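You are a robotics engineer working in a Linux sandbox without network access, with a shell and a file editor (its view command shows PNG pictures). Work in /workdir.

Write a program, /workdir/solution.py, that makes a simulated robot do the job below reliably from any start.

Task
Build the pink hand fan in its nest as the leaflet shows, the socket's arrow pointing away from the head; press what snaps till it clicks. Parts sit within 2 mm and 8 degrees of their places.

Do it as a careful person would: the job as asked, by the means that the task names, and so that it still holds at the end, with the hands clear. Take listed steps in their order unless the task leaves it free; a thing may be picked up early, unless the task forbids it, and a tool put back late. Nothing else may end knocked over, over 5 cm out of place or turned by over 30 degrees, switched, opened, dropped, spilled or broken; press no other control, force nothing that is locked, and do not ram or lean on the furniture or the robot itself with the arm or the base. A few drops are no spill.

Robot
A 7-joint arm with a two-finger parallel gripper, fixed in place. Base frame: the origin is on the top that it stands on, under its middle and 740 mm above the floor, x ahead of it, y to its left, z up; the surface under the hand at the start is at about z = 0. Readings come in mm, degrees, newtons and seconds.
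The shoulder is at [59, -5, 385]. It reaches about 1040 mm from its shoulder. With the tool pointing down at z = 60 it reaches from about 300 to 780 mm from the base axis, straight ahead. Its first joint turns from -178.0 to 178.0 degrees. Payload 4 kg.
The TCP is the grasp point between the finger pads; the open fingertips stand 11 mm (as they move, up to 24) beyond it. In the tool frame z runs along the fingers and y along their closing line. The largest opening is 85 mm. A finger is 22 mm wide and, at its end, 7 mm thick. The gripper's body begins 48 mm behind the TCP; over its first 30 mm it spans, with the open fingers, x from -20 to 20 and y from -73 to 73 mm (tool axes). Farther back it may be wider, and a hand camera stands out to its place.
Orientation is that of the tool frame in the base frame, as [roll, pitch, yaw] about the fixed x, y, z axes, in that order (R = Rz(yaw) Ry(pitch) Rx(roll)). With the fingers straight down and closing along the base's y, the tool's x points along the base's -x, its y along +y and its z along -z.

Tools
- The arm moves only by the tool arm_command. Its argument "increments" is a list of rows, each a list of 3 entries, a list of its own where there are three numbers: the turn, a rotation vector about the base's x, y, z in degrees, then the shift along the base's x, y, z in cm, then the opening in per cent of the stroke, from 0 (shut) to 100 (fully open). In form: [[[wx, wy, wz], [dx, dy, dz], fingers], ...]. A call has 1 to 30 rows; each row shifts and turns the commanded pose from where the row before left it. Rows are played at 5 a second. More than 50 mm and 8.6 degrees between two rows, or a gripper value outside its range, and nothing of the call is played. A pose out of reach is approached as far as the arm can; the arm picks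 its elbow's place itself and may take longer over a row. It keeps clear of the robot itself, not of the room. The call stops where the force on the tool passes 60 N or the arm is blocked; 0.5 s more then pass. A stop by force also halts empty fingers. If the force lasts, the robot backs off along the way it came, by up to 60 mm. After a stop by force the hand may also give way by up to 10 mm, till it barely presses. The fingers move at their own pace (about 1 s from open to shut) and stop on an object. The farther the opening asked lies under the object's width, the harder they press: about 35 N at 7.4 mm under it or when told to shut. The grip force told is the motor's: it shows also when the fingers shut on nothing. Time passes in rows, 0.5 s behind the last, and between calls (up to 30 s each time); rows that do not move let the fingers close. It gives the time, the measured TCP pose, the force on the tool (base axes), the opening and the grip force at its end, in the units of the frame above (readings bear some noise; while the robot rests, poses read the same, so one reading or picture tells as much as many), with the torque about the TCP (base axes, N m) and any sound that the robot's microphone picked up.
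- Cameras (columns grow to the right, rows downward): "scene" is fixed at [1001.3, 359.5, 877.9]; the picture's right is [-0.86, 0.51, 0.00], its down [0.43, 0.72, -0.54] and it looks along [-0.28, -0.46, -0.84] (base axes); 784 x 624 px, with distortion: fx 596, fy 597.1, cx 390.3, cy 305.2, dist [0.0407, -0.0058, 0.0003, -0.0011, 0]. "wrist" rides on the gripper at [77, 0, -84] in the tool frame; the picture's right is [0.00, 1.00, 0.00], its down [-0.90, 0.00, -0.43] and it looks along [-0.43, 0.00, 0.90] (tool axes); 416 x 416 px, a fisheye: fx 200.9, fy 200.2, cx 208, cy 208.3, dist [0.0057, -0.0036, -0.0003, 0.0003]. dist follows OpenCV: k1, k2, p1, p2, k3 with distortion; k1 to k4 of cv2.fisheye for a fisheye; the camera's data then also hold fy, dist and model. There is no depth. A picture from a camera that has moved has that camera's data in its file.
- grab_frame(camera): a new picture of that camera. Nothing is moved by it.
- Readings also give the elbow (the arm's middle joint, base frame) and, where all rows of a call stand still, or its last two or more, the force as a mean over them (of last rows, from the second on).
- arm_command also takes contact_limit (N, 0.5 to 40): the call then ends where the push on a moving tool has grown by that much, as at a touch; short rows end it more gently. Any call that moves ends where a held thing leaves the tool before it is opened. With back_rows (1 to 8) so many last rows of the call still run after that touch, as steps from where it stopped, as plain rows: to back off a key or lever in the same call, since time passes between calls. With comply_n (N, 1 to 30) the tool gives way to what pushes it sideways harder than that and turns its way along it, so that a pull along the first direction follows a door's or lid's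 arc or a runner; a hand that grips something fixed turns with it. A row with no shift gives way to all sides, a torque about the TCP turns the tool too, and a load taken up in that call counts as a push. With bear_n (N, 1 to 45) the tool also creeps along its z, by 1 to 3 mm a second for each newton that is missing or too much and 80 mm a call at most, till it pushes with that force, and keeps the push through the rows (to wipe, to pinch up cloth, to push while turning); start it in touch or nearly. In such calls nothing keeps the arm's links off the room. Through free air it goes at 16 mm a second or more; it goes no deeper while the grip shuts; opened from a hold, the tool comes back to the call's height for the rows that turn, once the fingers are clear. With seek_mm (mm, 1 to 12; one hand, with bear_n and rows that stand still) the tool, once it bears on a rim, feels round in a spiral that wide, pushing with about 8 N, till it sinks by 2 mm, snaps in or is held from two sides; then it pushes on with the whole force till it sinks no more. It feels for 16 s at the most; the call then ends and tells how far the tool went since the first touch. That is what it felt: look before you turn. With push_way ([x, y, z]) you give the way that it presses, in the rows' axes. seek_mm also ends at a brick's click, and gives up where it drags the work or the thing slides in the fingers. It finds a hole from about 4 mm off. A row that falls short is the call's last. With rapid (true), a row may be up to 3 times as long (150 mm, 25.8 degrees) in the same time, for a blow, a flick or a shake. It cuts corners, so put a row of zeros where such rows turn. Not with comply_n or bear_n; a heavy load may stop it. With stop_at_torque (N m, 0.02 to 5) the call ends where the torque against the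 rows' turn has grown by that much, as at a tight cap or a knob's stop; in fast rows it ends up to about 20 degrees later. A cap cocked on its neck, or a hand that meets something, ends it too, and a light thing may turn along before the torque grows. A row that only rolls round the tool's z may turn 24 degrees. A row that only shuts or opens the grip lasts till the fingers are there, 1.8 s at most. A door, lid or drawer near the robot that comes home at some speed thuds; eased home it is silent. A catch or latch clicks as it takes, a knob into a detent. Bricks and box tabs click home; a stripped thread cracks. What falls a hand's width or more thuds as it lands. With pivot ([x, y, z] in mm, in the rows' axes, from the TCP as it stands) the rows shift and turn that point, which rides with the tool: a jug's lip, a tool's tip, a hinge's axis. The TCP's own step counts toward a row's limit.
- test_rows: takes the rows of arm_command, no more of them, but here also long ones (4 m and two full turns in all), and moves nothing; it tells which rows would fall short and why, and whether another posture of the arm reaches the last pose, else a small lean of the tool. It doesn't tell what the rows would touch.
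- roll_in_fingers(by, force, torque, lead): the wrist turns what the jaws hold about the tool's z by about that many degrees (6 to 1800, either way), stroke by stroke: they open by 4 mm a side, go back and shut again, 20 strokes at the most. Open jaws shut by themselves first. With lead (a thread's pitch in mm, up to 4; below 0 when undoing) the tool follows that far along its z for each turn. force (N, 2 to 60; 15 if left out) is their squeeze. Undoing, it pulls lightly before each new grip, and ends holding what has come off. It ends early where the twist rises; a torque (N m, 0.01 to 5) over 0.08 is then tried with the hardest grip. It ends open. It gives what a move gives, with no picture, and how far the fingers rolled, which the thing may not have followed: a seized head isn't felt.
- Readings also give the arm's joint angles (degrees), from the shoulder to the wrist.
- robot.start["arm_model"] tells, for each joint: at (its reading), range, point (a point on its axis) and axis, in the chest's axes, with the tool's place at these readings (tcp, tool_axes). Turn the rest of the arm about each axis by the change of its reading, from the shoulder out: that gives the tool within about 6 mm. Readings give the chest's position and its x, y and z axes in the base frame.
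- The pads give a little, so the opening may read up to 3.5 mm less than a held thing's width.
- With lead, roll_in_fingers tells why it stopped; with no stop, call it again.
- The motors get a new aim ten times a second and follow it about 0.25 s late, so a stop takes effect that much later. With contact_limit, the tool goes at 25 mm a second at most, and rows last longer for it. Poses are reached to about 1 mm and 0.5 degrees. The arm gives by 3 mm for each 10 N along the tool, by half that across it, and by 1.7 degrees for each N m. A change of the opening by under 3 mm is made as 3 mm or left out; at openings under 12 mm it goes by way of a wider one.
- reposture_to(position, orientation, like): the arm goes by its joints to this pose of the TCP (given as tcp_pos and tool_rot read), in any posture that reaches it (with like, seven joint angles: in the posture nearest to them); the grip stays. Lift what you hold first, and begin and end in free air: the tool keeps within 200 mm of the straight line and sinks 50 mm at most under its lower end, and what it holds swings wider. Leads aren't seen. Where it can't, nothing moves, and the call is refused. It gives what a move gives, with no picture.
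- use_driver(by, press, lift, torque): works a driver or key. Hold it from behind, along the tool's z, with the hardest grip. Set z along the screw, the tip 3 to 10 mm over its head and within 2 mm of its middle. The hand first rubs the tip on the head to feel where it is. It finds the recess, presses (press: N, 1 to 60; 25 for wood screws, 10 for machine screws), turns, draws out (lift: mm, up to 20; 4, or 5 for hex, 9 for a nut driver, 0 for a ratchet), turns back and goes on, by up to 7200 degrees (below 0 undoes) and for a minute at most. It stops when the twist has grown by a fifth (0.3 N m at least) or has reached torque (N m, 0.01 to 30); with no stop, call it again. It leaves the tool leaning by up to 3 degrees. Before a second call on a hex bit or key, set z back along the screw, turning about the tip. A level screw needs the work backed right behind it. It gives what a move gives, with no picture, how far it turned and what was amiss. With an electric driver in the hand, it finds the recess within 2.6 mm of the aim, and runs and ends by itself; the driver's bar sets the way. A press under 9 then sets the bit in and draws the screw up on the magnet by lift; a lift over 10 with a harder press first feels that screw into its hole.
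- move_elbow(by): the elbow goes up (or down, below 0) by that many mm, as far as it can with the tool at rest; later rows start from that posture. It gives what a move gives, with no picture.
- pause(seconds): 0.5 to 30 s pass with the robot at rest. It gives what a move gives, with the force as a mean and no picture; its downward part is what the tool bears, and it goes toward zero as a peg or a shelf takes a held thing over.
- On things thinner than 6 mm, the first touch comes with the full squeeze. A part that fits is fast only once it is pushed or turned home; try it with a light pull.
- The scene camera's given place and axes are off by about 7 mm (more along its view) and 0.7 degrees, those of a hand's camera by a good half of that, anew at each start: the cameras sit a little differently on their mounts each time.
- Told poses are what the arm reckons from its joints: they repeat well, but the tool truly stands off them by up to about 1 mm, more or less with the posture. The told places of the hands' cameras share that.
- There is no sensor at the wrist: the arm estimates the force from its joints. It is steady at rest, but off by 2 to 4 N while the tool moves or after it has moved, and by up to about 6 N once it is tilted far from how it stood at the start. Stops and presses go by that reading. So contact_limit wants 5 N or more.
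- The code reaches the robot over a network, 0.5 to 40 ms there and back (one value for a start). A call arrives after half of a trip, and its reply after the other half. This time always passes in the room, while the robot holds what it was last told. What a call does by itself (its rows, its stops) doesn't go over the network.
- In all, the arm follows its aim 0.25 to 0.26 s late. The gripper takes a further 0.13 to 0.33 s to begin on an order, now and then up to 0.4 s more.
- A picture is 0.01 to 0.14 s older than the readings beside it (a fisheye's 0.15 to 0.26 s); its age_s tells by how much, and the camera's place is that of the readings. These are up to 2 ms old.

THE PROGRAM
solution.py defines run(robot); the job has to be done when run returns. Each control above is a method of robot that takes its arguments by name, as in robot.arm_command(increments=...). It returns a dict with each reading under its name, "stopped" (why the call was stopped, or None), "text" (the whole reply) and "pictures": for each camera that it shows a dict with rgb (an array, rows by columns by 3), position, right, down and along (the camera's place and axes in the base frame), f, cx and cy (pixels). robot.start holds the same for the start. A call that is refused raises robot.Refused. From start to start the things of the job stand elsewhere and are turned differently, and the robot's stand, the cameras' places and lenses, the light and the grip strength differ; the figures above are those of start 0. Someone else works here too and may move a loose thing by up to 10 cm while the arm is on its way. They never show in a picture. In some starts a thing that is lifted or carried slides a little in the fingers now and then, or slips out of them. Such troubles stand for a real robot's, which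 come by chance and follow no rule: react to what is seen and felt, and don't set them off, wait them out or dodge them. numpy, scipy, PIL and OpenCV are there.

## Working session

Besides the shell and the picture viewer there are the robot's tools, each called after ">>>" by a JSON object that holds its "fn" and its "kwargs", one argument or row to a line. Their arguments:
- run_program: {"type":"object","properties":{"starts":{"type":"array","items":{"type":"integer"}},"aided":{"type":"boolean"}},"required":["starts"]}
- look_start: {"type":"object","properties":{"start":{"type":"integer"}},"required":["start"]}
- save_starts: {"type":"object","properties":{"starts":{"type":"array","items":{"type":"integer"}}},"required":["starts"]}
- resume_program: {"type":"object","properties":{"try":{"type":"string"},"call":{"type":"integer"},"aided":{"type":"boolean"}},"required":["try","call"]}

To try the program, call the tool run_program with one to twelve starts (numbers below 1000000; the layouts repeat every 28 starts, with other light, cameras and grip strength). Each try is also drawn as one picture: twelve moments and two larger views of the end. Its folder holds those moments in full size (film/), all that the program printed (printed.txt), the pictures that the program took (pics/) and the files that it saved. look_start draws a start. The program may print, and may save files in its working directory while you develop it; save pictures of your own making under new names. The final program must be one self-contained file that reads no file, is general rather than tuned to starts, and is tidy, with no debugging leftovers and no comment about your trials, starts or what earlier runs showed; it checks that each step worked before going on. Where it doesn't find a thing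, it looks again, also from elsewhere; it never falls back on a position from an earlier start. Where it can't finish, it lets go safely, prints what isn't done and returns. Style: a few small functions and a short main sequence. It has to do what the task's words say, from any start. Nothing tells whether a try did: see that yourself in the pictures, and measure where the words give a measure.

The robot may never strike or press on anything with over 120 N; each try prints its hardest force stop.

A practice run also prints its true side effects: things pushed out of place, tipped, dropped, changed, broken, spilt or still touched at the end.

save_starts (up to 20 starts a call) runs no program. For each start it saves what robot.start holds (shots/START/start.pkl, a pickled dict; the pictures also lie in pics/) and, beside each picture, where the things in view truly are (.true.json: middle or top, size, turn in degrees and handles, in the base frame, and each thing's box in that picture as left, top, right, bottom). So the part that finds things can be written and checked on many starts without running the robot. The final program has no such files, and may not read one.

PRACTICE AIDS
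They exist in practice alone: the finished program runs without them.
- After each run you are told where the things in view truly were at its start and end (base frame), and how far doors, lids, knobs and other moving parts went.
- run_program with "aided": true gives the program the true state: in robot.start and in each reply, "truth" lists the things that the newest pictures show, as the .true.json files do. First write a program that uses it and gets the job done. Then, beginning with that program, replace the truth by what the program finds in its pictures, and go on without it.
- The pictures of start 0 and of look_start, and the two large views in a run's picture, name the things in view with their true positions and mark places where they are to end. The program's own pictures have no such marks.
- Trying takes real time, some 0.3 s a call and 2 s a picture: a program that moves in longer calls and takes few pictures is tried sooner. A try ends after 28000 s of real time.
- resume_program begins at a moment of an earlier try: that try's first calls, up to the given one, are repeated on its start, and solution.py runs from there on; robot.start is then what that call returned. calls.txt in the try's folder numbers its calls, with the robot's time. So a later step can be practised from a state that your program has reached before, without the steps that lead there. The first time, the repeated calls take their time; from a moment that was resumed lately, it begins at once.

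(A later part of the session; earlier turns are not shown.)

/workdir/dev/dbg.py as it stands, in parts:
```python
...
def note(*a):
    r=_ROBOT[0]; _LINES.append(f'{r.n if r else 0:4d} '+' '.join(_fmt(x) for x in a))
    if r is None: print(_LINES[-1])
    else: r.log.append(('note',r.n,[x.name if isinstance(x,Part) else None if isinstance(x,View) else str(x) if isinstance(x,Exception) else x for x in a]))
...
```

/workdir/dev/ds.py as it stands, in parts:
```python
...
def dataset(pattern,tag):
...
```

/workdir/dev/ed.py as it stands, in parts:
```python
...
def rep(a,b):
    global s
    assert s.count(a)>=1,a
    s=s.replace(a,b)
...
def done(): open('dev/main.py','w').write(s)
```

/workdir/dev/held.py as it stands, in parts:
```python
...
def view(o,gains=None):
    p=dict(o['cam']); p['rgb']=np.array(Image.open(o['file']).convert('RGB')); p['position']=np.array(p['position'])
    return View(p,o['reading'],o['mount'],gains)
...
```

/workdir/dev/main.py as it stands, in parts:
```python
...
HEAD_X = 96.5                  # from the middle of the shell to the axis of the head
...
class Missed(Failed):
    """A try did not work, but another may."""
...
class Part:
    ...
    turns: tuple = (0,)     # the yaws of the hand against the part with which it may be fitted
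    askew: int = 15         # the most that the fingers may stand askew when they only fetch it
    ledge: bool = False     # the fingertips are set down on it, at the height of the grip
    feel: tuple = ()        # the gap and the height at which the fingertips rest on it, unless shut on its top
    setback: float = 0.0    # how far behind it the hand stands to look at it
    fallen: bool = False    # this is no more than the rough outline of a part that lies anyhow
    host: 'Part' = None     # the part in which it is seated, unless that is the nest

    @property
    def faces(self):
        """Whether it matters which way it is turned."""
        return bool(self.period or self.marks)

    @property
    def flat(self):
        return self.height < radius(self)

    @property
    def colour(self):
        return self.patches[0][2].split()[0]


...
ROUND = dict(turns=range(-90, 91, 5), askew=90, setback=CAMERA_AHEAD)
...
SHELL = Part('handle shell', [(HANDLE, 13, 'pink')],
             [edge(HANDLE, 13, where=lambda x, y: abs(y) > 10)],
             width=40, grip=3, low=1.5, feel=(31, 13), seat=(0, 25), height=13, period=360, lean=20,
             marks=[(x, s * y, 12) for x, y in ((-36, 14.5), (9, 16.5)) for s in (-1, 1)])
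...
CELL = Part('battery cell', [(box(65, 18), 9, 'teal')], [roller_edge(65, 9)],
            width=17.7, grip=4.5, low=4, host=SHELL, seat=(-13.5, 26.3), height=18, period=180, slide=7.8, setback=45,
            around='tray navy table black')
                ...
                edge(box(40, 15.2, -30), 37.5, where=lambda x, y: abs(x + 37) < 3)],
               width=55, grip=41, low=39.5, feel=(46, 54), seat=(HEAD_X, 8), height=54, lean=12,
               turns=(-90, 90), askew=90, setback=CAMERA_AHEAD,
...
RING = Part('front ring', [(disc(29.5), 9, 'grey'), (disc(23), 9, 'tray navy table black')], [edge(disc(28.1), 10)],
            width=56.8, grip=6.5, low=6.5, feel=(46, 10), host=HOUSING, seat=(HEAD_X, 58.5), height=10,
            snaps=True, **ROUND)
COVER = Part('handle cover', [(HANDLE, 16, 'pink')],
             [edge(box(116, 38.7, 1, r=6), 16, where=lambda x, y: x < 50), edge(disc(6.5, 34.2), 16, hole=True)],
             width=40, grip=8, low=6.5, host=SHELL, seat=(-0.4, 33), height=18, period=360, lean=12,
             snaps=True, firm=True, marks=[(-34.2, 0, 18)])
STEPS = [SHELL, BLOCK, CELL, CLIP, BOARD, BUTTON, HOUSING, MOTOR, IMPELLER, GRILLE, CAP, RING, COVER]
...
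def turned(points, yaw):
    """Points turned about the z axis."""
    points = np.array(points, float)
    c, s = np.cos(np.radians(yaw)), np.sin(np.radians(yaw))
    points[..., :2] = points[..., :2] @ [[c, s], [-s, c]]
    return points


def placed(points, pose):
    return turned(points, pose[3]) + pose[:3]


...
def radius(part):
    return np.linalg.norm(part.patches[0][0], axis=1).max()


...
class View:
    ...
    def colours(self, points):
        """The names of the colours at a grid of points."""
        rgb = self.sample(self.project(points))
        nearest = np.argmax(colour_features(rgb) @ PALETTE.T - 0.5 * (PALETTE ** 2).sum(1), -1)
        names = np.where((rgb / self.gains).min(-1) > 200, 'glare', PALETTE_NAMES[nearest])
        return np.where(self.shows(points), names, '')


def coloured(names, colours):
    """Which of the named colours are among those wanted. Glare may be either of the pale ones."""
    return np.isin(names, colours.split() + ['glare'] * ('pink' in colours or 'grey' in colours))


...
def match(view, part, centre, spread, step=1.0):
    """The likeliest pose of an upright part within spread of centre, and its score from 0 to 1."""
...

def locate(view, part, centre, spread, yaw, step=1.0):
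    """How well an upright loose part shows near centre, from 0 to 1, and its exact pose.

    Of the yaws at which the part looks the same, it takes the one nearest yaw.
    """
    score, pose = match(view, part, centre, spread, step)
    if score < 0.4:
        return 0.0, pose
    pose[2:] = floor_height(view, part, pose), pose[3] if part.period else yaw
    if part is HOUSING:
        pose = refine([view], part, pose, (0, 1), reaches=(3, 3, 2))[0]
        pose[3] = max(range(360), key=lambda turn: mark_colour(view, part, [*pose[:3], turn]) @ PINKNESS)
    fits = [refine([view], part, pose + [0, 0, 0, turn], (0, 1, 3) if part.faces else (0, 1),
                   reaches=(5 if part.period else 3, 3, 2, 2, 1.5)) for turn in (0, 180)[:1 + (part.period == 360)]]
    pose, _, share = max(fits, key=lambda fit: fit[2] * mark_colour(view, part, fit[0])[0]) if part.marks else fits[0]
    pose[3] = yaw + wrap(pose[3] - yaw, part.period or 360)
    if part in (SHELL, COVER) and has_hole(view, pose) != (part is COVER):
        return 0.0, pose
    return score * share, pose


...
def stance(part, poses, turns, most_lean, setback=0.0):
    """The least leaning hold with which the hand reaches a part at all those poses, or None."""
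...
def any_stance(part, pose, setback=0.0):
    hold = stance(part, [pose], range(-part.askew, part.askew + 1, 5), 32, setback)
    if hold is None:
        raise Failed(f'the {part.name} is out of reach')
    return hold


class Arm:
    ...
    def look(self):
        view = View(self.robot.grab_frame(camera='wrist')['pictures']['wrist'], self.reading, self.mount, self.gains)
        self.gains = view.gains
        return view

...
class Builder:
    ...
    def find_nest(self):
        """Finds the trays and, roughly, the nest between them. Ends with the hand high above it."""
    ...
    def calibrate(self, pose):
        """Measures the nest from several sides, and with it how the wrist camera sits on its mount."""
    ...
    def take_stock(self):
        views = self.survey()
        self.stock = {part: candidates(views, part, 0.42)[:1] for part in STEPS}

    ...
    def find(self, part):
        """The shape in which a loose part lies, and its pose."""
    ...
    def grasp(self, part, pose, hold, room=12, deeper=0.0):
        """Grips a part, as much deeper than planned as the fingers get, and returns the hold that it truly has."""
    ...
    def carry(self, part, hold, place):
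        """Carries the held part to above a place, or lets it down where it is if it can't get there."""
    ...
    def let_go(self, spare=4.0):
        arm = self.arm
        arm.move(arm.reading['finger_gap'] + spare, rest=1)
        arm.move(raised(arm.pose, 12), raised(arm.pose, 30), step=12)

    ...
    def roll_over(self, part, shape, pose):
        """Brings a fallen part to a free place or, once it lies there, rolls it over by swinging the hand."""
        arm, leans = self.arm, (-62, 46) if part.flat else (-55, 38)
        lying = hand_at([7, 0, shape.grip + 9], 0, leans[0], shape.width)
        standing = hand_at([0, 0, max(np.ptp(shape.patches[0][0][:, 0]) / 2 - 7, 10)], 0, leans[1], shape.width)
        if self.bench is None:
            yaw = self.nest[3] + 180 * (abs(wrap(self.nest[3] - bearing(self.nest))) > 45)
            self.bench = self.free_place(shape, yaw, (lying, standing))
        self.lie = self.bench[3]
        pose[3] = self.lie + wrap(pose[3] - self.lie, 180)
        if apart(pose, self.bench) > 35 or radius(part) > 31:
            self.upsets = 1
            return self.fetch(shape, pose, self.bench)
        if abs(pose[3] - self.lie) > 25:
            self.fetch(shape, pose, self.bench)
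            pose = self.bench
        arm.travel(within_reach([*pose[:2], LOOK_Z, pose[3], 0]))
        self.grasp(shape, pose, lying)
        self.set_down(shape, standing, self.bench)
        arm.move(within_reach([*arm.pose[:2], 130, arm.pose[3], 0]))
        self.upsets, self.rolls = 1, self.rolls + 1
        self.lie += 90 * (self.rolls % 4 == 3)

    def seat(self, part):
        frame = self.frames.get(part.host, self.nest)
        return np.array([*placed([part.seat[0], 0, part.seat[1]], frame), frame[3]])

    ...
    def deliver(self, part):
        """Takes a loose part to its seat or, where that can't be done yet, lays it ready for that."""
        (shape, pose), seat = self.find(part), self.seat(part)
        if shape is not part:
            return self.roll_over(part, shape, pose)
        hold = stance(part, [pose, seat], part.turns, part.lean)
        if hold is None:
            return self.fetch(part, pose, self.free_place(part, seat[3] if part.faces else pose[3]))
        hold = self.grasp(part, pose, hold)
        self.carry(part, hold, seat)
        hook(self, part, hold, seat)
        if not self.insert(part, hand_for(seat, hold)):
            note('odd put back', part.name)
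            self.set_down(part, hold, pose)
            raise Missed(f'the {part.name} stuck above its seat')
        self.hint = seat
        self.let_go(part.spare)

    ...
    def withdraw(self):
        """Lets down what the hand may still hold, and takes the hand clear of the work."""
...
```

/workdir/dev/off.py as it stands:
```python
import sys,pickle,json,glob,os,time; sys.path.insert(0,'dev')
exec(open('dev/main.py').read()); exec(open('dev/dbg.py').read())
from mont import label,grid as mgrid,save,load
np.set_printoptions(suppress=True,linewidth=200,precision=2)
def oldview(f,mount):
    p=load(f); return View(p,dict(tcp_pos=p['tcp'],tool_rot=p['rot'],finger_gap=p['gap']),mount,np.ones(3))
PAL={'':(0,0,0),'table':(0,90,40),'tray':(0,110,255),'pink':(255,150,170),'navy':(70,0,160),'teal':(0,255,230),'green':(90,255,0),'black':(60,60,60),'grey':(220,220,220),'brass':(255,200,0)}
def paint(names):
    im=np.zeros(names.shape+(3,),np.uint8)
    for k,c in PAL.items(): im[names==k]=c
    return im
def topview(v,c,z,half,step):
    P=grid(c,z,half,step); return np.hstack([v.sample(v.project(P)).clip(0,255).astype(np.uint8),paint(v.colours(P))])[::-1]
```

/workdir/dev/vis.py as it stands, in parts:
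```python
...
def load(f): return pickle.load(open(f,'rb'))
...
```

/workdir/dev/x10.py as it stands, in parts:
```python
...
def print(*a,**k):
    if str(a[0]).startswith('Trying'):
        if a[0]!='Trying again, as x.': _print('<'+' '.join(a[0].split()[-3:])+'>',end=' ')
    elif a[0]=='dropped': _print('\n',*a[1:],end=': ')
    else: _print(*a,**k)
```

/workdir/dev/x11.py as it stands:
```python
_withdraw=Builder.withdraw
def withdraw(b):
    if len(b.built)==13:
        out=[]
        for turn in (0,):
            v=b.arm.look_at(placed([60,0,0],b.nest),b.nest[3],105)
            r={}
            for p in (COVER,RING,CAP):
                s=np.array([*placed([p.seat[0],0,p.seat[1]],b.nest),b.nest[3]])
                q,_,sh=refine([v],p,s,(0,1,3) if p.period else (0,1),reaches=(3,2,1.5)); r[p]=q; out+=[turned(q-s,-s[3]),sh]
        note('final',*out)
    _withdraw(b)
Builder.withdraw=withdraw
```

```bash
cd /workdir && cat > dev/tr.py <<'E'
import pickle,sys
run,name,a,b=sys.argv[1],sys.argv[2],int(sys.argv[3]),int(sys.argv[4])
L=pickle.load(open(f'runs/{run}/log.pkl','rb'))
for e in L:
    if e[0]=='note':
        continue
    if 'truth' in e[3] and a<=e[1]<=b:
        for t in e[3]['truth'] or []:
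            if name in str(t.get('name')): print(e[1],e[0][:4],t.get('centre'),t.get('yaw'),t.get('tilt'),'|',e[3].get('tcp_pos'),e[3].get('tool_rot'),e[3].get('finger_gap'))
E
for r in "117 115 135" "85 101 122" "88 125 147"; do set -- $r; grep -E 'calibrated|check handle' runs/051_start$1/log.txt; grep -E 'housing' runs/051_start$1/log.txt | grep -v candidate | head -12; python3 dev/tr.py 051_start$1 housing $2 $3; python3 dev/tr.py 051_start$1 shell $2 $2; done
```

```text
  13 calibrated [665.5 -113.8 0.00 90.23] [-0.17 0.36 -0.28 -1.81 -0.15 0.55] 0.98
  36 check handle shell [0.60 -0.04 0.00 -0.01] 1.00
 215 check handle shell [0.52 0.12 0.00 -0.35] 0.99
 116 fit head housing 0.88 [672.0 166.1 4.00 88.81]
 119 grasp head housing [-0.32 -0.22 -0.17] 56.00 [-0.80 0.60 -1.10]
 121 carried head housing None 55.50
 122 touch head housing [0.44 0.50 7.10]
 123 odd sought head housing [0.64 0.90 6.00]
 123 odd put back head housing
 125 carried head housing None 54.80
 130 fit head housing 0.88 [670.0 167.4 4.00 103.6]
 133 grasp head housing [0.52 -0.15 0.33] 56.00 [1.20 0.80 0.50]
 135 carried head housing None 56.00
 136 touch head housing [0.13 -0.51 -0.10]
 141 pressed head housing 0.01
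115 arm_ [672.0, 157.0, 31.0] 89.0 0 | [670.8, 89.5, 99.5] [-179.9, 0.1, 89.5] 85.2
116 grab [672.0, 157.0, 31.0] 89.0 0 | None None None
117 arm_ [672.0, 157.0, 31.0] 89.0 0 | [671.8, 166.1, 84.0] [-180.0, 0.1, -1.3] 67.2
118 arm_ [672.0, 157.0, 31.0] 89.0 0 | [671.8, 165.9, 64.7] [-179.9, 0.1, -1.3] 67.2
119 arm_ [672.0, 156.0, 31.0] 89.0 0 | [671.7, 165.9, 64.7] [-179.9, 0.1, -1.3] 56.0
120 arm_ [672.0, 156.0, 73.0] 89.0 0 | [671.9, 166.2, 106.2] [-180.0, 0.1, -1.3] 56.0
121 arm_ [665.0, -26.0, 72.0] 96.0 0 | [664.4, -16.8, 105.2] [-180.0, 0.1, 0.2] 55.5
122 arm_ [665.0, -26.0, 43.0] 96.0 0 | [664.3, -16.9, 75.8] [-180.0, 0.1, 0.2] 55.5
123 arm_ [665.0, -27.0, 42.0] 95.0 1 | [663.9, -16.7, 74.7] [179.4, -0.6, -0.8] 55.5
124 arm_ [662.0, -24.0, 67.0] 96.0 0 | [661.3, -14.5, 100.4] [-179.4, -0.3, 0.3] 55.5
125 arm_ [670.0, 158.0, 70.0] 103.0 0 | [669.5, 167.3, 103.3] [-179.5, 0.5, -0.8] 54.8
126 arm_ [672.0, 157.0, 31.0] 103.0 1 | [670.7, 166.9, 64.1] [-179.8, 0.1, -0.8] 54.8
127 arm_ [672.0, 158.0, 31.0] 103.0 0 | [671.1, 167.4, 64.3] [-179.8, 0.1, -0.8] 59.2
128 arm_ [672.0, 158.0, 31.0] 103.0 0 | [671.4, 167.2, 94.7] [-179.8, 0.0, -0.8] 59.2
129 arm_ [672.0, 158.0, 31.0] 103.0 0 | [671.1, 88.8, 99.6] [179.9, -0.1, 88.7] 85.2
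130 grab [672.0, 158.0, 31.0] 103.0 0 | None None None
131 arm_ [672.0, 158.0, 31.0] 103.0 0 | [670.6, 167.0, 83.7] [-180.0, 0.2, 13.5] 67.2
132 arm_ [672.0, 158.0, 31.0] 103.0 0 | [670.4, 167.2, 64.9] [-180.0, 0.2, 13.6] 67.2
133 arm_ [672.0, 158.0, 31.0] 103.0 0 | [670.5, 167.2, 65.2] [-180.0, 0.2, 13.6] 56.0
134 arm_ [672.0, 158.0, 72.0] 103.0 0 | [670.2, 167.7, 106.2] [-180.0, 0.2, 13.6] 56.0
135 arm_ [666.0, -27.0, 72.0] 90.0 0 | [666.4, -17.6, 106.0] [-180.0, 0.2, 0.4] 56.0
115 arm_ [665.0, -113.0, 32.0] 90.0 0 | [670.8, 89.5, 99.5] [-179.9, 0.1, 89.5] 85.2
  13 calibrated [615.3 -63.12 0.00 89.99] [-0.19 0.39 -0.22 1.70 2.56 1.94] 0.99
  35 check handle shell [-0.08 -0.22 0.00 -0.02] 1.00
 201 check handle shell [0.22 0.37 0.00 -0.14] 0.99
 101 fit head housing 0.88 [669.4 215.6 4.00 66.27]
 104 grasp head housing [0.07 -0.37 -0.17] 56.10 [0.00 0.60 0.90]
 106 carried head housing None 55.50
 107 touch head housing [-0.18 -1.11 6.90]
 108 odd sought head housing [1.32 -4.61 0.90]
 108 odd put back head housing
 110 carried head housing None 55.50
 115 fit head housing 0.87 [665.7 217.7 4.00 56.68]
 118 grasp head housing [-0.23 0.08 -0.27] 56.10 [0.20 -0.10 0.10]
 120 carried head housing None 56.10
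 121 touch head housing [0.52 -0.76 7.60]
 122 odd sought head housing [-1.58 0.64 -0.30]
101 grab [665.0, 206.0, 31.0] 66.0 0 | None None None
102 arm_ [665.0, 206.0, 31.0] 66.0 0 | [670.4, 215.0, 84.5] [-180.0, 0.1, -23.6] 67.2
103 arm_ [665.0, 206.0, 31.0] 66.0 0 | [669.4, 215.2, 64.4] [-180.0, 0.1, -23.6] 67.2
104 arm_ [665.0, 207.0, 31.0] 66.0 0 | [669.5, 215.2, 64.8] [-180.0, 0.1, -23.6] 56.1
105 arm_ [666.0, 206.0, 72.0] 66.0 0 | [669.9, 214.9, 105.8] [-180.0, 0.1, -23.6] 56.1
106 arm_ [615.0, 23.0, 72.0] 84.0 0 | [615.7, 32.7, 105.1] [179.9, -0.1, -0.2] 55.5
107 arm_ [616.0, 23.0, 43.0] 84.0 0 | [616.6, 33.2, 75.7] [179.9, -0.1, -0.2] 55.5
108 arm_ [617.0, 24.0, 38.0] 85.0 7 | [620.1, 34.7, 69.7] [177.6, 1.3, 2.8] 55.5
109 arm_ [616.0, 25.0, 73.0] 85.0 7 | [619.5, 34.7, 105.4] [-179.9, 1.4, 2.9] 55.5
110 arm_ [663.0, 208.0, 73.0] 59.0 6 | [669.6, 215.6, 105.6] [-180.0, -0.1, -23.7] 55.5
111 arm_ [663.0, 209.0, 33.0] 59.0 6 | [669.9, 216.1, 65.2] [-180.0, 0.0, -23.7] 55.5
112 arm_ [661.0, 210.0, 31.0] 56.0 0 | [669.9, 216.0, 65.1] [-180.0, 0.0, -23.7] 59.7
113 arm_ [661.0, 210.0, 31.0] 56.0 0 | [670.1, 215.4, 95.5] [-180.0, -0.1, -23.7] 59.7
114 arm_ [661.0, 210.0, 31.0] 56.0 0 | [638.4, 144.7, 99.6] [179.7, 0.0, 65.9] 85.2
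115 grab [661.0, 210.0, 31.0] 56.0 0 | None None None
116 arm_ [661.0, 210.0, 31.0] 56.0 0 | [665.8, 217.9, 84.2] [-179.8, 0.2, -33.2] 67.2
117 arm_ [661.0, 210.0, 31.0] 56.0 0 | [665.4, 217.8, 64.5] [-179.8, 0.2, -33.2] 67.2
118 arm_ [661.0, 210.0, 31.0] 56.0 0 | [665.5, 217.8, 64.7] [-179.8, 0.2, -33.2] 56.1
119 arm_ [660.0, 209.0, 72.0] 56.0 0 | [665.2, 217.5, 105.4] [179.8, 0.1, -33.2] 56.1
120 arm_ [615.0, 24.0, 72.0] 89.0 0 | [615.0, 34.1, 105.8] [180.0, 0.0, -0.2] 56.1
121 arm_ [616.0, 24.0, 43.0] 89.0 0 | [615.8, 33.9, 76.3] [180.0, 0.0, -0.2] 56.1
122 arm_ [615.0, 22.0, 35.0] 90.0 0 | [614.4, 31.8, 68.4] [-179.4, -1.2, 0.4] 56.1
101 grab [615.0, -63.0, 32.0] 90.0 0 | None None None
  15 calibrated [513.4 -235.6 0.00 180.0] [-0.02 0.18 -0.23 -2.18 -0.33 -3.75] 0.99
  37 check handle shell [0.07 0.03 0.00 0.02] 1.00
 239 check handle shell [0.17 0.33 0.00 -0.11] 0.99
 126 fit head housing 0.89 [218.7 -196.1 4.00 204.2]
 129 grasp head housing [0.07 0.30 0.23] 56.00 [0.40 -0.40 -2.60]
 131 carried head housing None 55.70
 132 touch head housing [-0.27 -0.08 7.00]
 133 odd sought head housing [1.43 -1.68 4.10]
 133 odd put back head housing
 135 carried head housing None 54.70
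 140 fit head housing 0.88 [218.2 -198.5 4.00 190.7]
 143 grasp head housing [0.53 0.36 0.03] 56.00 [1.20 -0.50 -2.30]
 145 carried head housing None 56.00
 146 touch head housing [-0.47 -0.27 -0.30]
 151 pressed head housing 0.01
125 arm_ [228.0, -192.0, 31.0] -156.0 0 | [294.9, -185.7, 100.5] [179.8, -0.2, -172.8] 85.1
126 grab [228.0, -192.0, 31.0] -156.0 0 | None None None
127 arm_ [228.0, -192.0, 31.0] -156.0 0 | [218.9, -196.0, 84.2] [179.8, -0.2, -65.6] 67.3
128 arm_ [228.0, -192.0, 31.0] -156.0 0 | [218.7, -195.7, 64.7] [-179.8, 0.1, -65.6] 67.3
129 arm_ [227.0, -192.0, 31.0] -156.0 0 | [218.8, -195.8, 65.0] [-179.8, 0.1, -65.6] 56.0
130 arm_ [227.0, -191.0, 72.0] -156.0 0 | [218.6, -195.2, 106.4] [-179.8, 0.1, -65.6] 56.0
131 arm_ [426.0, -236.0, 72.0] 173.0 1 | [416.4, -235.1, 105.9] [-179.7, -0.1, -89.9] 55.7
132 arm_ [427.0, -236.0, 43.0] 172.0 0 | [417.2, -235.2, 76.0] [179.9, 0.1, -89.8] 55.7
133 arm_ [426.0, -236.0, 41.0] 173.0 5 | [415.5, -233.6, 73.1] [-179.5, -0.5, -86.4] 54.7
134 arm_ [424.0, -233.0, 70.0] 172.0 5 | [413.9, -231.3, 101.6] [179.5, 0.1, -87.2] 54.7
135 arm_ [227.0, -194.0, 72.0] -168.0 5 | [217.4, -195.0, 104.1] [179.7, 0.2, -66.7] 54.7
136 arm_ [227.0, -194.0, 33.0] -167.0 4 | [217.6, -195.6, 65.1] [179.7, 0.2, -66.2] 54.7
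137 arm_ [227.0, -197.0, 31.0] -170.0 0 | [217.6, -195.6, 65.0] [179.7, 0.2, -66.2] 59.3
138 arm_ [227.0, -197.0, 31.0] -170.0 0 | [217.6, -195.3, 95.5] [180.0, -0.2, -66.1] 59.3
139 arm_ [227.0, -197.0, 31.0] -170.0 0 | [288.5, -164.6, 99.7] [-179.8, 0.1, -155.5] 85.1
140 grab [227.0, -197.0, 31.0] -170.0 0 | None None None
141 arm_ [227.0, -197.0, 31.0] -170.0 0 | [218.3, -198.3, 83.7] [-179.9, 0.1, -79.5] 67.3
142 arm_ [227.0, -197.0, 31.0] -170.0 0 | [218.6, -198.1, 64.5] [-179.9, 0.0, -79.6] 67.3
143 arm_ [228.0, -196.0, 31.0] -170.0 0 | [218.7, -198.1, 64.8] [-179.9, 0.0, -79.2] 56.0
144 arm_ [228.0, -197.0, 72.0] -170.0 0 | [218.8, -198.0, 105.6] [-179.9, 0.0, -79.2] 56.0
145 arm_ [427.0, -236.0, 72.0] 180.0 0 | [417.4, -235.8, 105.5] [-179.9, 0.0, -89.9] 56.0
146 arm_ [427.0, -235.0, 35.0] 180.0 0 | [417.4, -235.0, 68.5] [-180.0, 0.1, -89.9] 56.0
147 arm_ [427.0, -235.0, 35.0] 180.0 0 | [417.4, -235.1, 68.5] [-180.0, 0.1, -89.9] 60.0
125 arm_ [513.0, -236.0, 32.0] 180.0 0 | [294.9, -185.7, 100.5] [179.8, -0.2, -172.8] 85.1
```

```bash
cd /workdir && cp dev/main.py dev/main_v7e.py && cat > dev/x12.py <<'E'

def hook(*a): pass
def _exp(robot):
    b=Builder(robot); b.calibrate(b.find_nest()); b.take_stock()
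    for part,offs in ((SHELL,(0,-30,12,45)),(COVER,(0,-12,30,-48)),(CELL,(0,-25,12))):
        b.hint=None; b.upsets=0
        shape,pose=b.find(part)
        for off in offs:
            p=np.array([*placed([off,0,0],pose),pose[3]])
            hold=stance(part,[p,b.seat(part)],part.turns,part.lean)
            if hold is None: hold=any_stance(part,p)
            try: hold=b.grasp(part,p,hold)
            except Missed: continue
            v=b.arm.look()
            t=_time.process_time(); s,seen=match(v,part,p,55)
            note('grip',part.name,off,s,turned(seen-p,-p[3]),hold[3:],_time.process_time()-t)
            b.let_go()
    b.withdraw()
_run=_exp
E
cat dev/main.py dev/dbg.py dev/x12.py > solution.py
```

```text
(no output)
```

>>> {"fn": "run_program", "kwargs": {
  "starts": [80,88,83,7]
}}

```text
start 80: the program ran to its end; ended at 152 s after 92 calls; force stops 0; side effects: none; picture: runs/052_start80/film.png
truly, at the start (base frame, mm): ribbed handle shell middle [679.0, -270.0, 11.0], turned 89.0 degrees; charging socket block middle [678.0, -380.0, 14.0], turned 89.0 degrees; fan battery cell middle [467.0, -100.0, 9.0], turned 89.0 degrees; switch board middle [611.0, -224.0, 10.0], turned 89.0 degrees; head housing middle [712.0, 226.0, 31.0], turned 90.0 degrees; small motor middle [728.0, 321.0, 19.0], turned 90.0 degrees; front grille middle [582.0, 215.0, 8.0], turned 90.0 degrees; cell clip middle [611.0, -294.0, 11.0], turned 89.0 degrees; button cap middle [610.0, -364.0, 10.0], turned 89.0 degrees; loose impeller middle [662.0, 308.0, 12.0], turned 90.0 degrees; display cap middle [647.0, 216.0, 8.0], turned 90.0 degrees; front ring middle [580.0, 305.0, 9.0], turned 90.0 degrees; handle cover middle [546.0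, -293.0, 13.0], turned 89.0 degrees; boxed wrist strap middle [284.0, 296.0, 14.0], turned 90.0 degrees; boxed wrist strap middle [286.0, 347.0, 14.0], turned 89.0 degrees; boxed wrist strap middle [213.0, 296.0, 14.0], turned 90.0 degrees
truly, at the end (base frame, mm): ribbed handle shell middle [678.0, -270.0, 11.0], turned 89.0 degrees; charging socket block middle [678.0, -380.0, 14.0], turned 89.0 degrees; fan battery cell middle [467.0, -100.0, 9.0], turned 90.0 degrees; switch board middle [611.0, -224.0, 10.0], turned 89.0 degrees; head housing middle [712.0, 226.0, 31.0], turned 90.0 degrees; small motor middle [728.0, 321.0, 19.0], turned 90.0 degrees; front grille middle [582.0, 215.0, 8.0], turned 90.0 degrees; cell clip middle [611.0, -294.0, 11.0], turned 89.0 degrees; button cap middle [610.0, -364.0, 10.0], turned 89.0 degrees; loose impeller middle [662.0, 308.0, 12.0], turned 90.0 degrees; display cap middle [647.0, 216.0, 8.0], turned 90.0 degrees; front ring middle [580.0, 305.0, 9.0], turned 90.0 degrees; handle cover middle [545.0, -293.0, 13.0], turned 89.0 degrees; hand fan leaflet middle [303.0, -99.0, 133.0], turned 98.0 degrees; handle parts tray middle [614.0, -294.0, 7.0], turned 89.0 degrees; head parts tray middle [647.0, 259.0, 7.0], turned 90.0 degrees

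start 88: the program ran to its end; ended at 164 s after 94 calls; force stops 0; side effects: none; picture: runs/052_start88/film.png
truly, at the start (base frame, mm): ribbed handle shell middle [703.0, -137.0, 11.0], turned -173.0 degrees; charging socket block middle [812.0, -123.0, 14.0], turned -173.0 degrees; fan battery cell middle [463.0, -392.0, 9.0], turned 160.0 degrees; switch board middle [667.0, -210.0, 10.0], turned -173.0 degrees; head housing middle [228.0, -192.0, 31.0], turned -156.0 degrees; small motor middle [135.0, -216.0, 19.0], turned -156.0 degrees; front grille middle [291.0, -306.0, 8.0], turned -156.0 degrees; cell clip middle [736.0, -201.0, 11.0], turned -173.0 degrees; button cap middle [806.0, -193.0, 10.0], turned -173.0 degrees; loose impeller middle [173.0, -271.0, 12.0], turned -156.0 degrees; display cap middle [263.0, -247.0, 8.0], turned -156.0 degrees; front ring middle [210.0, -345.0, 9.0], turned -156.0 degrees; handle cover middle [744.0, -266.0, 13.0], turned -173.0 degrees; handle parts tray middle [736.0, -199.0, 7.0], turned -173.0 degrees; head parts tray middle [224.0, -265.0, 7.0], turned -156.0 degrees; hand fan leaflet middle [451.0, -531.0, 133.0], turned 179.0 degrees
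truly, at the end (base frame, mm): ribbed handle shell middle [703.0, -138.0, 11.0], turned -173.0 degrees; charging socket block middle [812.0, -123.0, 14.0], turned -173.0 degrees; fan battery cell middle [462.0, -393.0, 9.0], turned 160.0 degrees; switch board middle [667.0, -210.0, 10.0], turned -173.0 degrees; head housing middle [228.0, -192.0, 31.0], turned -156.0 degrees; small motor middle [135.0, -216.0, 19.0], turned -156.0 degrees; front grille middle [291.0, -306.0, 8.0], turned -156.0 degrees; cell clip middle [736.0, -201.0, 11.0], turned -173.0 degrees; button cap middle [806.0, -193.0, 10.0], turned -173.0 degrees; loose impeller middle [173.0, -271.0, 12.0], turned -156.0 degrees; display cap middle [263.0, -247.0, 8.0], turned -156.0 degrees; front ring middle [210.0, -345.0, 9.0], turned -156.0 degrees; handle cover middle [744.0, -266.0, 13.0], turned -173.0 degrees; hand fan leaflet middle [451.0, -531.0, 133.0], turned 179.0 degrees; head parts tray middle [224.0, -265.0, 7.0], turned -156.0 degrees; boxed wrist strap middle [154.0, -566.0, 14.0], turned -180.0 degrees

start 83: the program ran to its end; ended at 159 s after 92 calls; force stops 0; side effects: none; picture: runs/052_start83/film.png
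truly, at the start (base frame, mm): ribbed handle shell middle [615.0, -319.0, 11.0], turned 88.0 degrees; charging socket block middle [611.0, -429.0, 14.0], turned 88.0 degrees; fan battery cell middle [512.0, -143.0, 12.0], turned 90.0 degrees; switch board middle [549.0, -272.0, 10.0], turned 88.0 degrees; head housing middle [711.0, 204.0, 31.0], turned 113.0 degrees; small motor middle [688.0, 297.0, 19.0], turned 113.0 degrees; front grille middle [596.0, 143.0, 8.0], turned 113.0 degrees; cell clip middle [546.0, -342.0, 11.0], turned 88.0 degrees; button cap middle [544.0, -412.0, 10.0], turned 88.0 degrees; loose impeller middle [633.0, 260.0, 12.0], turned 113.0 degrees; display cap middle [655.0, 170.0, 8.0], turned 113.0 degrees; front ring middle [558.0, 224.0, 9.0], turned 113.0 degrees; handle cover middle [481.0, -340.0, 13.0], turned 88.0 degrees; handle parts tray middle [549.0, -342.0, 7.0], turned 88.0 degrees; hand fan leaflet middle [315.0, -32.0, 133.0], turned 90.0 degrees
truly, at the end (base frame, mm): ribbed handle shell middle [615.0, -320.0, 11.0], turned 88.0 degrees; charging socket block middle [611.0, -429.0, 14.0], turned 88.0 degrees; fan battery cell middle [512.0, -143.0, 12.0], turned 89.0 degrees; switch board middle [549.0, -272.0, 10.0], turned 88.0 degrees; head housing middle [711.0, 204.0, 31.0], turned 113.0 degrees; small motor middle [688.0, 297.0, 19.0], turned 113.0 degrees; front grille middle [596.0, 143.0, 8.0], turned 113.0 degrees; cell clip middle [546.0, -342.0, 11.0], turned 88.0 degrees; button cap middle [544.0, -412.0, 10.0], turned 88.0 degrees; loose impeller middle [633.0, 260.0, 12.0], turned 113.0 degrees; display cap middle [655.0, 170.0, 8.0], turned 113.0 degrees; front ring middle [558.0, 224.0,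 9.0], turned 113.0 degrees; handle cover middle [481.0, -340.0, 13.0], turned 88.0 degrees; hand fan leaflet middle [315.0, -32.0, 133.0], turned 90.0 degrees; handle parts tray middle [549.0, -342.0, 7.0], turned 88.0 degrees; head parts tray middle [638.0, 209.0, 7.0], turned 113.0 degrees

start 7: the program ran to its end; ended at 165 s after 90 calls; force stops 0; side effects: none; picture: runs/052_start7/film.png
truly, at the start (base frame, mm): ribbed handle shell middle [684.0, -225.0, 11.0], turned 87.0 degrees; charging socket block middle [678.0, -335.0, 14.0], turned 87.0 degrees; fan battery cell middle [530.0, 88.0, 9.0], turned 58.0 degrees; switch board middle [618.0, -177.0, 10.0], turned 87.0 degrees; head housing middle [651.0, 249.0, 31.0], turned 85.0 degrees; small motor middle [675.0, 342.0, 19.0], turned 85.0 degrees; front grille middle [520.0, 249.0, 8.0], turned 85.0 degrees; cell clip middle [615.0, -247.0, 11.0], turned 87.0 degrees; button cap middle [611.0, -316.0, 10.0], turned 87.0 degrees; loose impeller middle [609.0, 335.0, 12.0], turned 85.0 degrees; display cap middle [585.0, 244.0, 8.0], turned 85.0 degrees; front ring middle [526.0, 338.0, 9.0], turned 85.0 degrees; handle cover middle [550.0, -243.0, 13.0], turned 87.0 degrees; hand fan leaflet middle [355.0, -91.0, 133.0], turned 96.0 degrees; handle parts tray middle [618.0, -247.0, 7.0], turned 87.0 degrees
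truly, at the end (base frame, mm): ribbed handle shell middle [685.0, -195.0, 11.0], turned 87.0 degrees; charging socket block middle [678.0, -335.0, 14.0], turned 87.0 degrees; fan battery cell middle [530.0, 89.0, 9.0], turned 58.0 degrees; switch board middle [618.0, -177.0, 10.0], turned 87.0 degrees; head housing middle [651.0, 249.0, 31.0], turned 85.0 degrees; small motor middle [675.0, 342.0, 19.0], turned 85.0 degrees; front grille middle [520.0, 249.0, 8.0], turned 85.0 degrees; cell clip middle [614.0, -247.0, 11.0], turned 87.0 degrees; button cap middle [611.0, -316.0, 10.0], turned 87.0 degrees; loose impeller middle [609.0, 335.0, 12.0], turned 85.0 degrees; display cap middle [585.0, 244.0, 8.0], turned 85.0 degrees; front ring middle [526.0, 338.0, 9.0], turned 85.0 degrees; handle cover middle [549.0, -243.0, 13.0], turned 87.0 degrees; head parts tray middle [589.0, 287.0, 7.0], turned 85.0 degrees; hand fan leaflet middle [355.0, -91.0, 133.0], turned 96.0 degrees; boxed wrist strap middle [334.0, 346.0, 14.0], turned 90.0 degrees
```

```bash
cd /workdir && for d in runs/052*; do echo $d; grep -E ' grip |odd' $d/log.txt; done
```

```text
runs/052_start7
  23 odd narrow handle shell [3.93 0.17 5.47]
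  25 odd grasp handle shell [4.63 0.27 7.57] 44.90
  28 odd narrow handle shell [4.25 -0.17 4.67]
  30 odd grasp handle shell [4.05 -0.37 6.27] 46.40
  35 grip handle shell 12 0.62 [20.02 0.08 -4.00 3.09] [0.00 0.00] 0.27
  41 grip handle shell 45 0.38 [5.94 1.32 -4.00 3.09] [0.00 0.00] 0.27
  49 grip handle cover 0 0.50 [13.98 0.78 -4.00 -2.82] [0.00 0.00] 0.32
  55 grip handle cover -12 0.59 [14.98 0.83 -4.00 -2.82] [0.00 0.00] 0.29
  61 grip handle cover 30 0.37 [13.04 -0.28 -4.00 -2.82] [0.00 0.00] 0.30
  67 grip handle cover -48 0.77 [48.04 0.66 -4.00 3.18] [0.00 0.00] 0.29
  75 grip battery cell 0 0.39 [26.92 0.40 0.00 2.17] [0.00 0.00] 0.04
  81 grip battery cell -25 0.67 [24.70 0.18 0.00 2.17] [0.00 0.00] 0.03
  87 grip battery cell 12 0.29 [-1.06 1.69 0.00 -3.83] [0.00 0.00] 0.04
runs/052_start80
  25 grip handle shell 0 0.49 [21.00 0.30 -4.00 0.82] [0.00 0.00] 0.29
  31 grip handle shell -30 0.73 [30.00 0.43 -4.00 0.82] [0.00 0.00] 0.27
  37 grip handle shell 12 0.43 [20.00 0.29 -4.00 0.82] [0.00 0.00] 0.25
  43 grip handle shell 45 0.29 [19.06 -3.73 -4.00 -5.18] [0.00 0.00] 0.28
  51 grip handle cover 0 0.49 [17.99 1.23 -4.00 0.74] [0.00 0.00] 0.28
  57 grip handle cover -12 0.54 [19.00 0.25 -4.00 0.74] [0.00 0.00] 0.28
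  63 grip handle cover 30 0.36 [16.99 1.22 -4.00 0.74] [0.00 0.00] 0.28
  69 grip handle cover -48 0.78 [49.01 -0.37 -4.00 0.74] [0.00 0.00] 0.30
  77 grip battery cell 0 0.39 [27.00 0.33 0.00 0.70] [0.00 0.00] 0.03
  83 grip battery cell -25 0.68 [25.01 -0.69 0.00 0.70] [0.00 0.00] 0.03
  89 grip battery cell 12 0.27 [26.00 0.32 0.00 0.70] [0.00 0.00] 0.03
runs/052_start83
  25 grip handle shell 0 0.47 [20.02 -0.24 -4.00 2.19] [0.00 0.00] 0.30
  31 grip handle shell -30 0.70 [30.05 -0.85 -4.00 2.19] [0.00 0.00] 0.30
  37 grip handle shell 12 0.39 [14.03 -0.46 -4.00 2.19] [0.00 0.00] 0.29
  43 grip handle shell 45 0.23 [0.96 1.04 -4.00 2.19] [0.00 0.00] 0.28
  51 grip handle cover 0 0.48 [20.02 -0.25 -4.00 2.16] [0.00 0.00] 0.28
  57 grip handle cover -12 0.52 [20.02 -0.25 -4.00 2.16] [0.00 0.00] 0.27
  63 grip handle cover 30 0.35 [17.99 0.68 -4.00 2.16] [0.00 0.00] 0.33
  69 grip handle cover -48 0.76 [49.08 -1.15 -4.00 2.16] [0.00 0.00] 0.29
  77 grip battery cell 0 0.40 [27.00 0.13 -3.00 0.28] [0.00 0.00] 0.03
  83 grip battery cell -25 0.66 [25.00 0.12 -3.00 0.28] [0.00 0.00] 0.03
  89 grip battery cell 12 0.26 [27.00 0.13 -3.00 0.28] [0.00 0.00] 0.03
runs/052_start88
  27 grip handle shell 0 0.48 [22.20 0.22 -4.00 -181.2] [0.00 0.00] 0.27
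  33 grip handle shell -30 0.73 [30.26 0.21 -4.00 -181.2] [0.00 0.00] 0.28
  39 grip handle shell 12 0.42 [22.20 0.22 -4.00 -181.2] [0.00 0.00] 0.28
  45 grip handle shell 45 0.28 [21.09 -0.65 -4.00 -181.2] [0.00 0.00] 0.29
  53 grip handle cover 0 0.49 [18.23 0.78 -4.00 -181.0] [0.00 4.00] 0.32
  59 grip handle cover -12 0.55 [18.23 0.78 -4.00 -181.0] [0.00 6.00] 0.32
  65 grip handle cover 30 0.34 [20.22 0.53 -4.00 -181.0] [0.00 0.00] 0.30
  71 grip handle cover -48 0.76 [49.49 0.96 -4.00 -181.0] [0.00 12.00] 0.31
  79 grip battery cell 0 0.40 [25.63 -0.24 0.00 -9.98] [0.00 0.00] 0.03
  85 grip battery cell -25 0.65 [25.63 -0.24 0.00 0.02] [0.00 0.00] 0.03
  91 grip battery cell 12 0.28 [24.69 -0.58 0.00 -9.98] [0.00 0.00] 0.03
```

```bash
cd /workdir && cat dev/ds.py; cat dev/ed.py; cat dev/strip.py
```

```text
exec(open("dev/slide.py").read().split("\nif __na"+"me__")[0])
def note(*a): pass
def dataset(pattern,tag):
    for run in sorted(glob.glob(f'runs/{pattern}*')):
        if not os.path.exists(run+'/log.pkl'): continue
        P=pics(run); g=view(P[0]).gains
        for o in tagged(P,tag):
            n=[n for n in o['notes'] if n[0]==tag][0]; part=BY[n[1]]; t=things(o).get(NAMES[part])
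            tp=None
            if t:
                tp=np.array([*t['centre'],t['yaw']],float)
                if part is HOUSING: tp[:2]+=turned([10,0],tp[3])
            yield run[5:],o,n,part,tp,(lambda o=o,g=g:view(o,g))
def residuals(v,part,p):
    out=[]
    for k,rows in enumerate(part.edges):
        own,px,ac=measure_edge(v,rows,p,2.5)
        if not len(own): out.append([np.nan]*4); continue
        P=placed(own,p); r=((px-v.project(P))*ac).sum(1)
        i=np.argmin(np.linalg.norm(own[:,None,:2]-rows[None,:,:2],axis=-1),1); n=np.c_[turned(rows[i,2:4],p[3]),0*r]
        g=((v.project(P+n)-v.project(P))*ac).sum(1)
        q=np.round(np.arctan2(rows[i,3],rows[i,2])/(np.pi/2))%4
        out.append([np.median((r/g)[q==j]) if (q==j).any() else np.nan for j in range(4)])
    return out
def overlay(v,part,p,half=22,k=6):
    c=v.project(p[:3]+[0,0,part.height/2]); x0,y0=c-half
    M=np.array([[k,0,-x0*k],[0,k,-y0*k]]); im=cv2.warpAffine(v.rgb.clip(0,255).astype(np.uint8),M,(2*half*k,)*2,flags=cv2.INTER_CUBIC)
    for rows in part.edges:
        for q in v.project(edge_points(v,rows,p)[0]): cv2.circle(im,tuple(np.int32((q-[x0,y0])*k)),1,(255,255,0),-1)
    return im
s=open('dev/main.py').read()
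def rep(a,b):
    global s
    assert s.count(a)>=1,a
    s=s.replace(a,b)
def between(a,b,new):
    global s
    i=s.index(a); j=s.index(b,i); s=s[:i]+new+s[j:]
import atexit
def done(): open('dev/main.py','w').write(s)
import re
s=open('dev/main.py').read()
s=s.replace("except Failed as trouble:\n                note('odd', trouble)","except Failed:")
s=''.join(l for l in s.splitlines(True) if not re.match(r'\s*(note|hook)\(',l))
assert 'note(' not in s and 'hook(' not in s
open('dev/final.py','w').write(s)
```

```bash
cd /workdir && sed -n 1,45p dev/slide.py | cut -c1-220
```

```text
exec(open("dev/held.py").read().split("\nif __na"+"me__")[0])
NAMES={SHELL:'ribbed handle shell',BLOCK:'charging socket block',CELL:'fan battery cell',CLIP:'cell clip',BOARD:'switch board',BUTTON:'button cap',HOUSING:'head housing',MOTOR:'small motor',IMPELLER:'loose impeller',GRIL
BY={p.name:p for p in STEPS}
def things(o):
    t=o.get('truth') or []; t=t['things'] if isinstance(t,dict) else t
    return {x['name']:x for x in t}
def inhand(r,part):
    t=things(r).get(NAMES[part])
    if t is None: return None
    R=Rot.from_euler('xyz',r['tool_rot'],degrees=True)
    return np.r_[turned(np.array(t['centre'])-r['tcp_pos'],-r['tool_rot'][2]),t.get('tilt',0),r['finger_gap']]
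if __name__=='__main__':
  for run in sorted(os.path.dirname(f) for f in glob.glob(f"runs/{sys.argv[1]}*/log.pkl")):
    L=load(run+'/log.pkl'); R={l[1]:l[3] for l in L if l[0]=='arm_command'}; g=None; out=[]; k=0
    for l in L:
        if l[0]=='note' and l[2][0]=='grasp': g=l[1]
        if l[0]=='note' and l[2][0]=='carried':
            part=BY[l[2][1]]; a,b=inhand(R[g],part),inhand(R[l[1]],part); k+=1
            if a is None or b is None: continue
            d=b-a
            if abs(d[:3]).max()>1.7 or abs(d[3])>2:
                e=things(R[l[1]])[NAMES[part]]
                out.append(f'#{k} @{l[1]} {part.name} {np.round(d,1).tolist()}'+(f" DROP z{e['centre'][2]} tilt{e.get('tilt')}" if d[2]<-9 else ''))
    print(run[5:],k,*out)
```

```bash
cd /workdir && sed -n 1,30p dev/held.py | cut -c1-200; cat > dev/e24.py <<'E'
exec(open('dev/ed.py').read())
rep('''def locate(view, part, centre, spread, yaw, step=1.0):''','''def ends_right(view, part, pose):
    """Whether the end of a long part that is nearer to the camera is where it should be."""
    (length, width), top = part.patches[0][0].max(0), part.patches[0][1]
    side = np.sign(turned(view.origin - pose[:3], -pose[3])[0])
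    bands = [list(product(side * (length + by + np.arange(-1, 2)), np.linspace(-0.6, 0.6, 7) * width, [top]))
             for by in (-6, 7)]
    inside, outside = coloured(view.colours(placed(bands, pose)), part.colour).mean(1)
    note('ends', part.name, inside, outside)
    return inside > 0.4 > outside


def locate(view, part, centre, spread, yaw, step=1.0):''')
done()
E
python3 dev/e24.py; cat > dev/t7.py <<'E'
exec(open('dev/ds.py').read())
res=[]
def note(*a): res.append(a[2:])
for run,o,n,part,tp,v in dataset('052','grip'):
    v=v(); res.clear()
    r=v.reading; tcp=np.array(r['tcp_pos']); yaw=r['tool_rot'][2]
    tip=tcp+Rot.from_euler('xyz',r['tool_rot'],degrees=True).apply([0,0,22])
    pose=np.array([*tip[:2],0 if part is CELL else 4,yaw])
    ok=ends_right(v,part,pose)
    print(run,part.name,n[2],ok,np.round(res[0],2))
E
python3 dev/t7.py
```

```text
exec(open('dev/off.py').read())
from PIL import Image
def pics(run):
    """(call no, notes after it, picture, reading, truth) for each wrist picture"""
    L=load(f'{run}/log.pkl'); out=[]; last=None; mount=np.zeros(6)
    files=sorted(glob.glob(f'{run}/pics/*_wrist.png')); files=[f for f in files if not f.endswith('000_wrist.png')]; k=0
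    for l in L:
        if l[0]=='note':
            if l[2][0]=='calibrated': mount=l[2][2]
            if out and out[-1]['n']==l[1]: out[-1]['notes'].append(l[2])
        elif l[0]=='grab_frame':
            if l[2]['camera']!='wrist': continue
            f=files[k]; k+=1; j=json.load(open(f[:-4]+'.json'))
            out.append(dict(n=l[1],notes=[],file=f,cam=j,reading=last,truth=l[3].get('truth')))
        else: last=l[3]
    for o in out: o['mount']=mount
    return out
def view(o,gains=None):
    p=dict(o['cam']); p['rgb']=np.array(Image.open(o['file']).convert('RGB')); p['position']=np.array(p['position'])
    return View(p,o['reading'],o['mount'],gains)
def tagged(P,tag): return [o for o in P if any(n[0]==tag for n in o['notes'])]
if __name__=='__main__':
    P=pics(sys.argv[1]); print(P[0]['cam'].keys(),len(P))
    ims=[]
    for o in tagged(P,'held'):
        im=np.array(Image.open(o['file']).convert('RGB'))[150:370,108:308]
        ims.append(label(cv2.resize(im,None,fx=1.7,fy=1.7,interpolation=cv2.INTER_CUBIC),o['notes'][0][1]))
    save('v/a.png',mgrid(ims,5))
052_start7 handle shell 12 False [1. 1.]
052_start7 handle shell 45 False [0. 0.]
052_start7 handle cover 0 True [1. 0.]
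052_start7 handle cover -12 False [1. 1.]
052_start7 handle cover 30 False [0. 0.]
052_start7 handle cover -48 False [1. 1.]
052_start7 battery cell 0 True [1. 0.]
052_start7 battery cell -25 False [1. 1.]
052_start7 battery cell 12 False [0. 0.]
052_start80 handle shell 0 True [1. 0.]
052_start80 handle shell -30 False [1. 1.]
052_start80 handle shell 12 False [0. 0.]
052_start80 handle shell 45 False [0. 0.]
052_start80 handle cover 0 True [1. 0.]
052_start80 handle cover -12 False [1. 1.]
052_start80 handle cover 30 False [0. 0.]
052_start80 handle cover -48 False [1. 1.]
052_start80 battery cell 0 True [1. 0.]
052_start80 battery cell -25 False [1. 1.]
052_start80 battery cell 12 False [0. 0.]
052_start83 handle shell 0 True [1. 0.]
052_start83 handle shell -30 False [1. 1.]
052_start83 handle shell 12 False [0. 0.]
052_start83 handle shell 45 False [0. 0.]
052_start83 handle cover 0 True [1. 0.]
052_start83 handle cover -12 False [1. 1.]
052_start83 handle cover 30 False [0. 0.]
052_start83 handle cover -48 False [1. 1.]
052_start83 battery cell 0 True [1. 0.]
052_start83 battery cell -25 False [1. 1.]
052_start83 battery cell 12 False [0. 0.]
052_start88 handle shell 0 True [1. 0.]
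052_start88 handle shell -30 False [1. 1.]
052_start88 handle shell 12 False [0. 0.]
052_start88 handle shell 45 False [0. 0.]
052_start88 handle cover 0 True [1. 0.]
052_start88 handle cover -12 False [1. 1.]
052_start88 handle cover 30 False [0. 0.]
052_start88 handle cover -48 False [1. 1.]
052_start88 battery cell 0 True [1. 0.]
052_start88 battery cell -25 False [1. 1.]
052_start88 battery cell 12 False [0. 0.]
```

```bash
cd /workdir && cat > dev/e25.py <<'E'
exec(open('dev/ed.py').read())
rep("    return inside > 0.4 > outside\n","    return inside > 0.3 and outside < 0.7\n")
rep('''    @property
    def colour(self):''','''    @property
    def long(self):
        return radius(self) > 31

    @property
    def colour(self):''')
rep("> 35 or radius(part) > 31:","> 35 or part.long:")
rep('''        hold = self.grasp(part, pose, hold)
        self.carry(part, hold, seat)
''','''        hold = self.grasp(part, pose, hold)
        if part.long and not ends_right(self.arm.look(), part, pose):
            note('odd ends', part.name)
            self.let_go()
            raise Missed(f'the {part.name} was no longer where it had been seen')
        self.carry(part, hold, seat)
''')
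rep("seat=(0, 25), height=13, period=360, lean=20,","seat=(0, 25), height=13, period=360, lean=20, spare=10,")
rep("seat=(HEAD_X, 8), height=54, lean=12,","seat=(HEAD_X, 8), height=54, lean=12, spare=10,")
rep('''height=10,
            snaps=True, **ROUND)''','''height=10,
            snaps=True, spare=10, **ROUND)''')
rep("snaps=True, firm=True, marks=[(-34.2, 0, 18)])","snaps=True, firm=True, spare=10, marks=[(-34.2, 0, 18)])")
done()
E
python3 dev/e25.py && python3 dev/strip.py && awk 'length>120' dev/final.py; cat dev/main.py dev/dbg.py dev/x11.py > solution.py; python3 -c "exec(open('solution.py').read())"; for k in 'touch handle cover' 'sought handle cover'; do echo $k; grep -h "$k" runs/04[5-9]*/log.txt runs/05[01]*/log.txt 2>/dev/null | sed 's/.*\[//; s/\].*//' | awk '{printf "(%s,%s,%s) ",$1,$2,$3}'; echo; done
```

```text
touch handle cover
(0.25,-0.34,2.10) (-0.01,-0.25,1.90) (0.55,-0.20,1.70) (0.15,-0.21,1.90) (1.15,-0.19,1.90) (-0.28,-1.28,6.60) (0.38,-0.55,1.60) (-0.26,-0.53,1.60) (-0.88,-0.76,5.90) (-0.06,0.74,3.50) (0.53,-0.42,8.40) (-0.20,-0.11,7.30) (0.00,-0.72,7.10) (-0.02,-0.60,6.30) (-0.56,-0.63,6.80) (0.57,-0.54,8.10) (-0.22,-0.32,1.80) (-0.89,-0.72,5.40) (0.39,-0.23,1.70) (0.10,-0.71,1.90) (-0.19,-0.68,4.90) (-0.36,-1.03,6.30) (-0.49,-0.63,6.40) (-0.04,0.01,1.90) 
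sought handle cover
(0.72,1.02,0.10) (1.82,0.84,0.10) (2.14,0.24,1.40) (-0.07,-0.32,0.30) (-0.08,1.59,3.80) (1.12,0.77,0.40) (1.58,0.51,0.80) (0.74,0.37,0.00) (0.68,0.16,1.60) (1.11,0.58,0.90) (0.70,1.03,-0.10) (0.05,-2.23,4.20) (1.30,0.98,1.10) 
```

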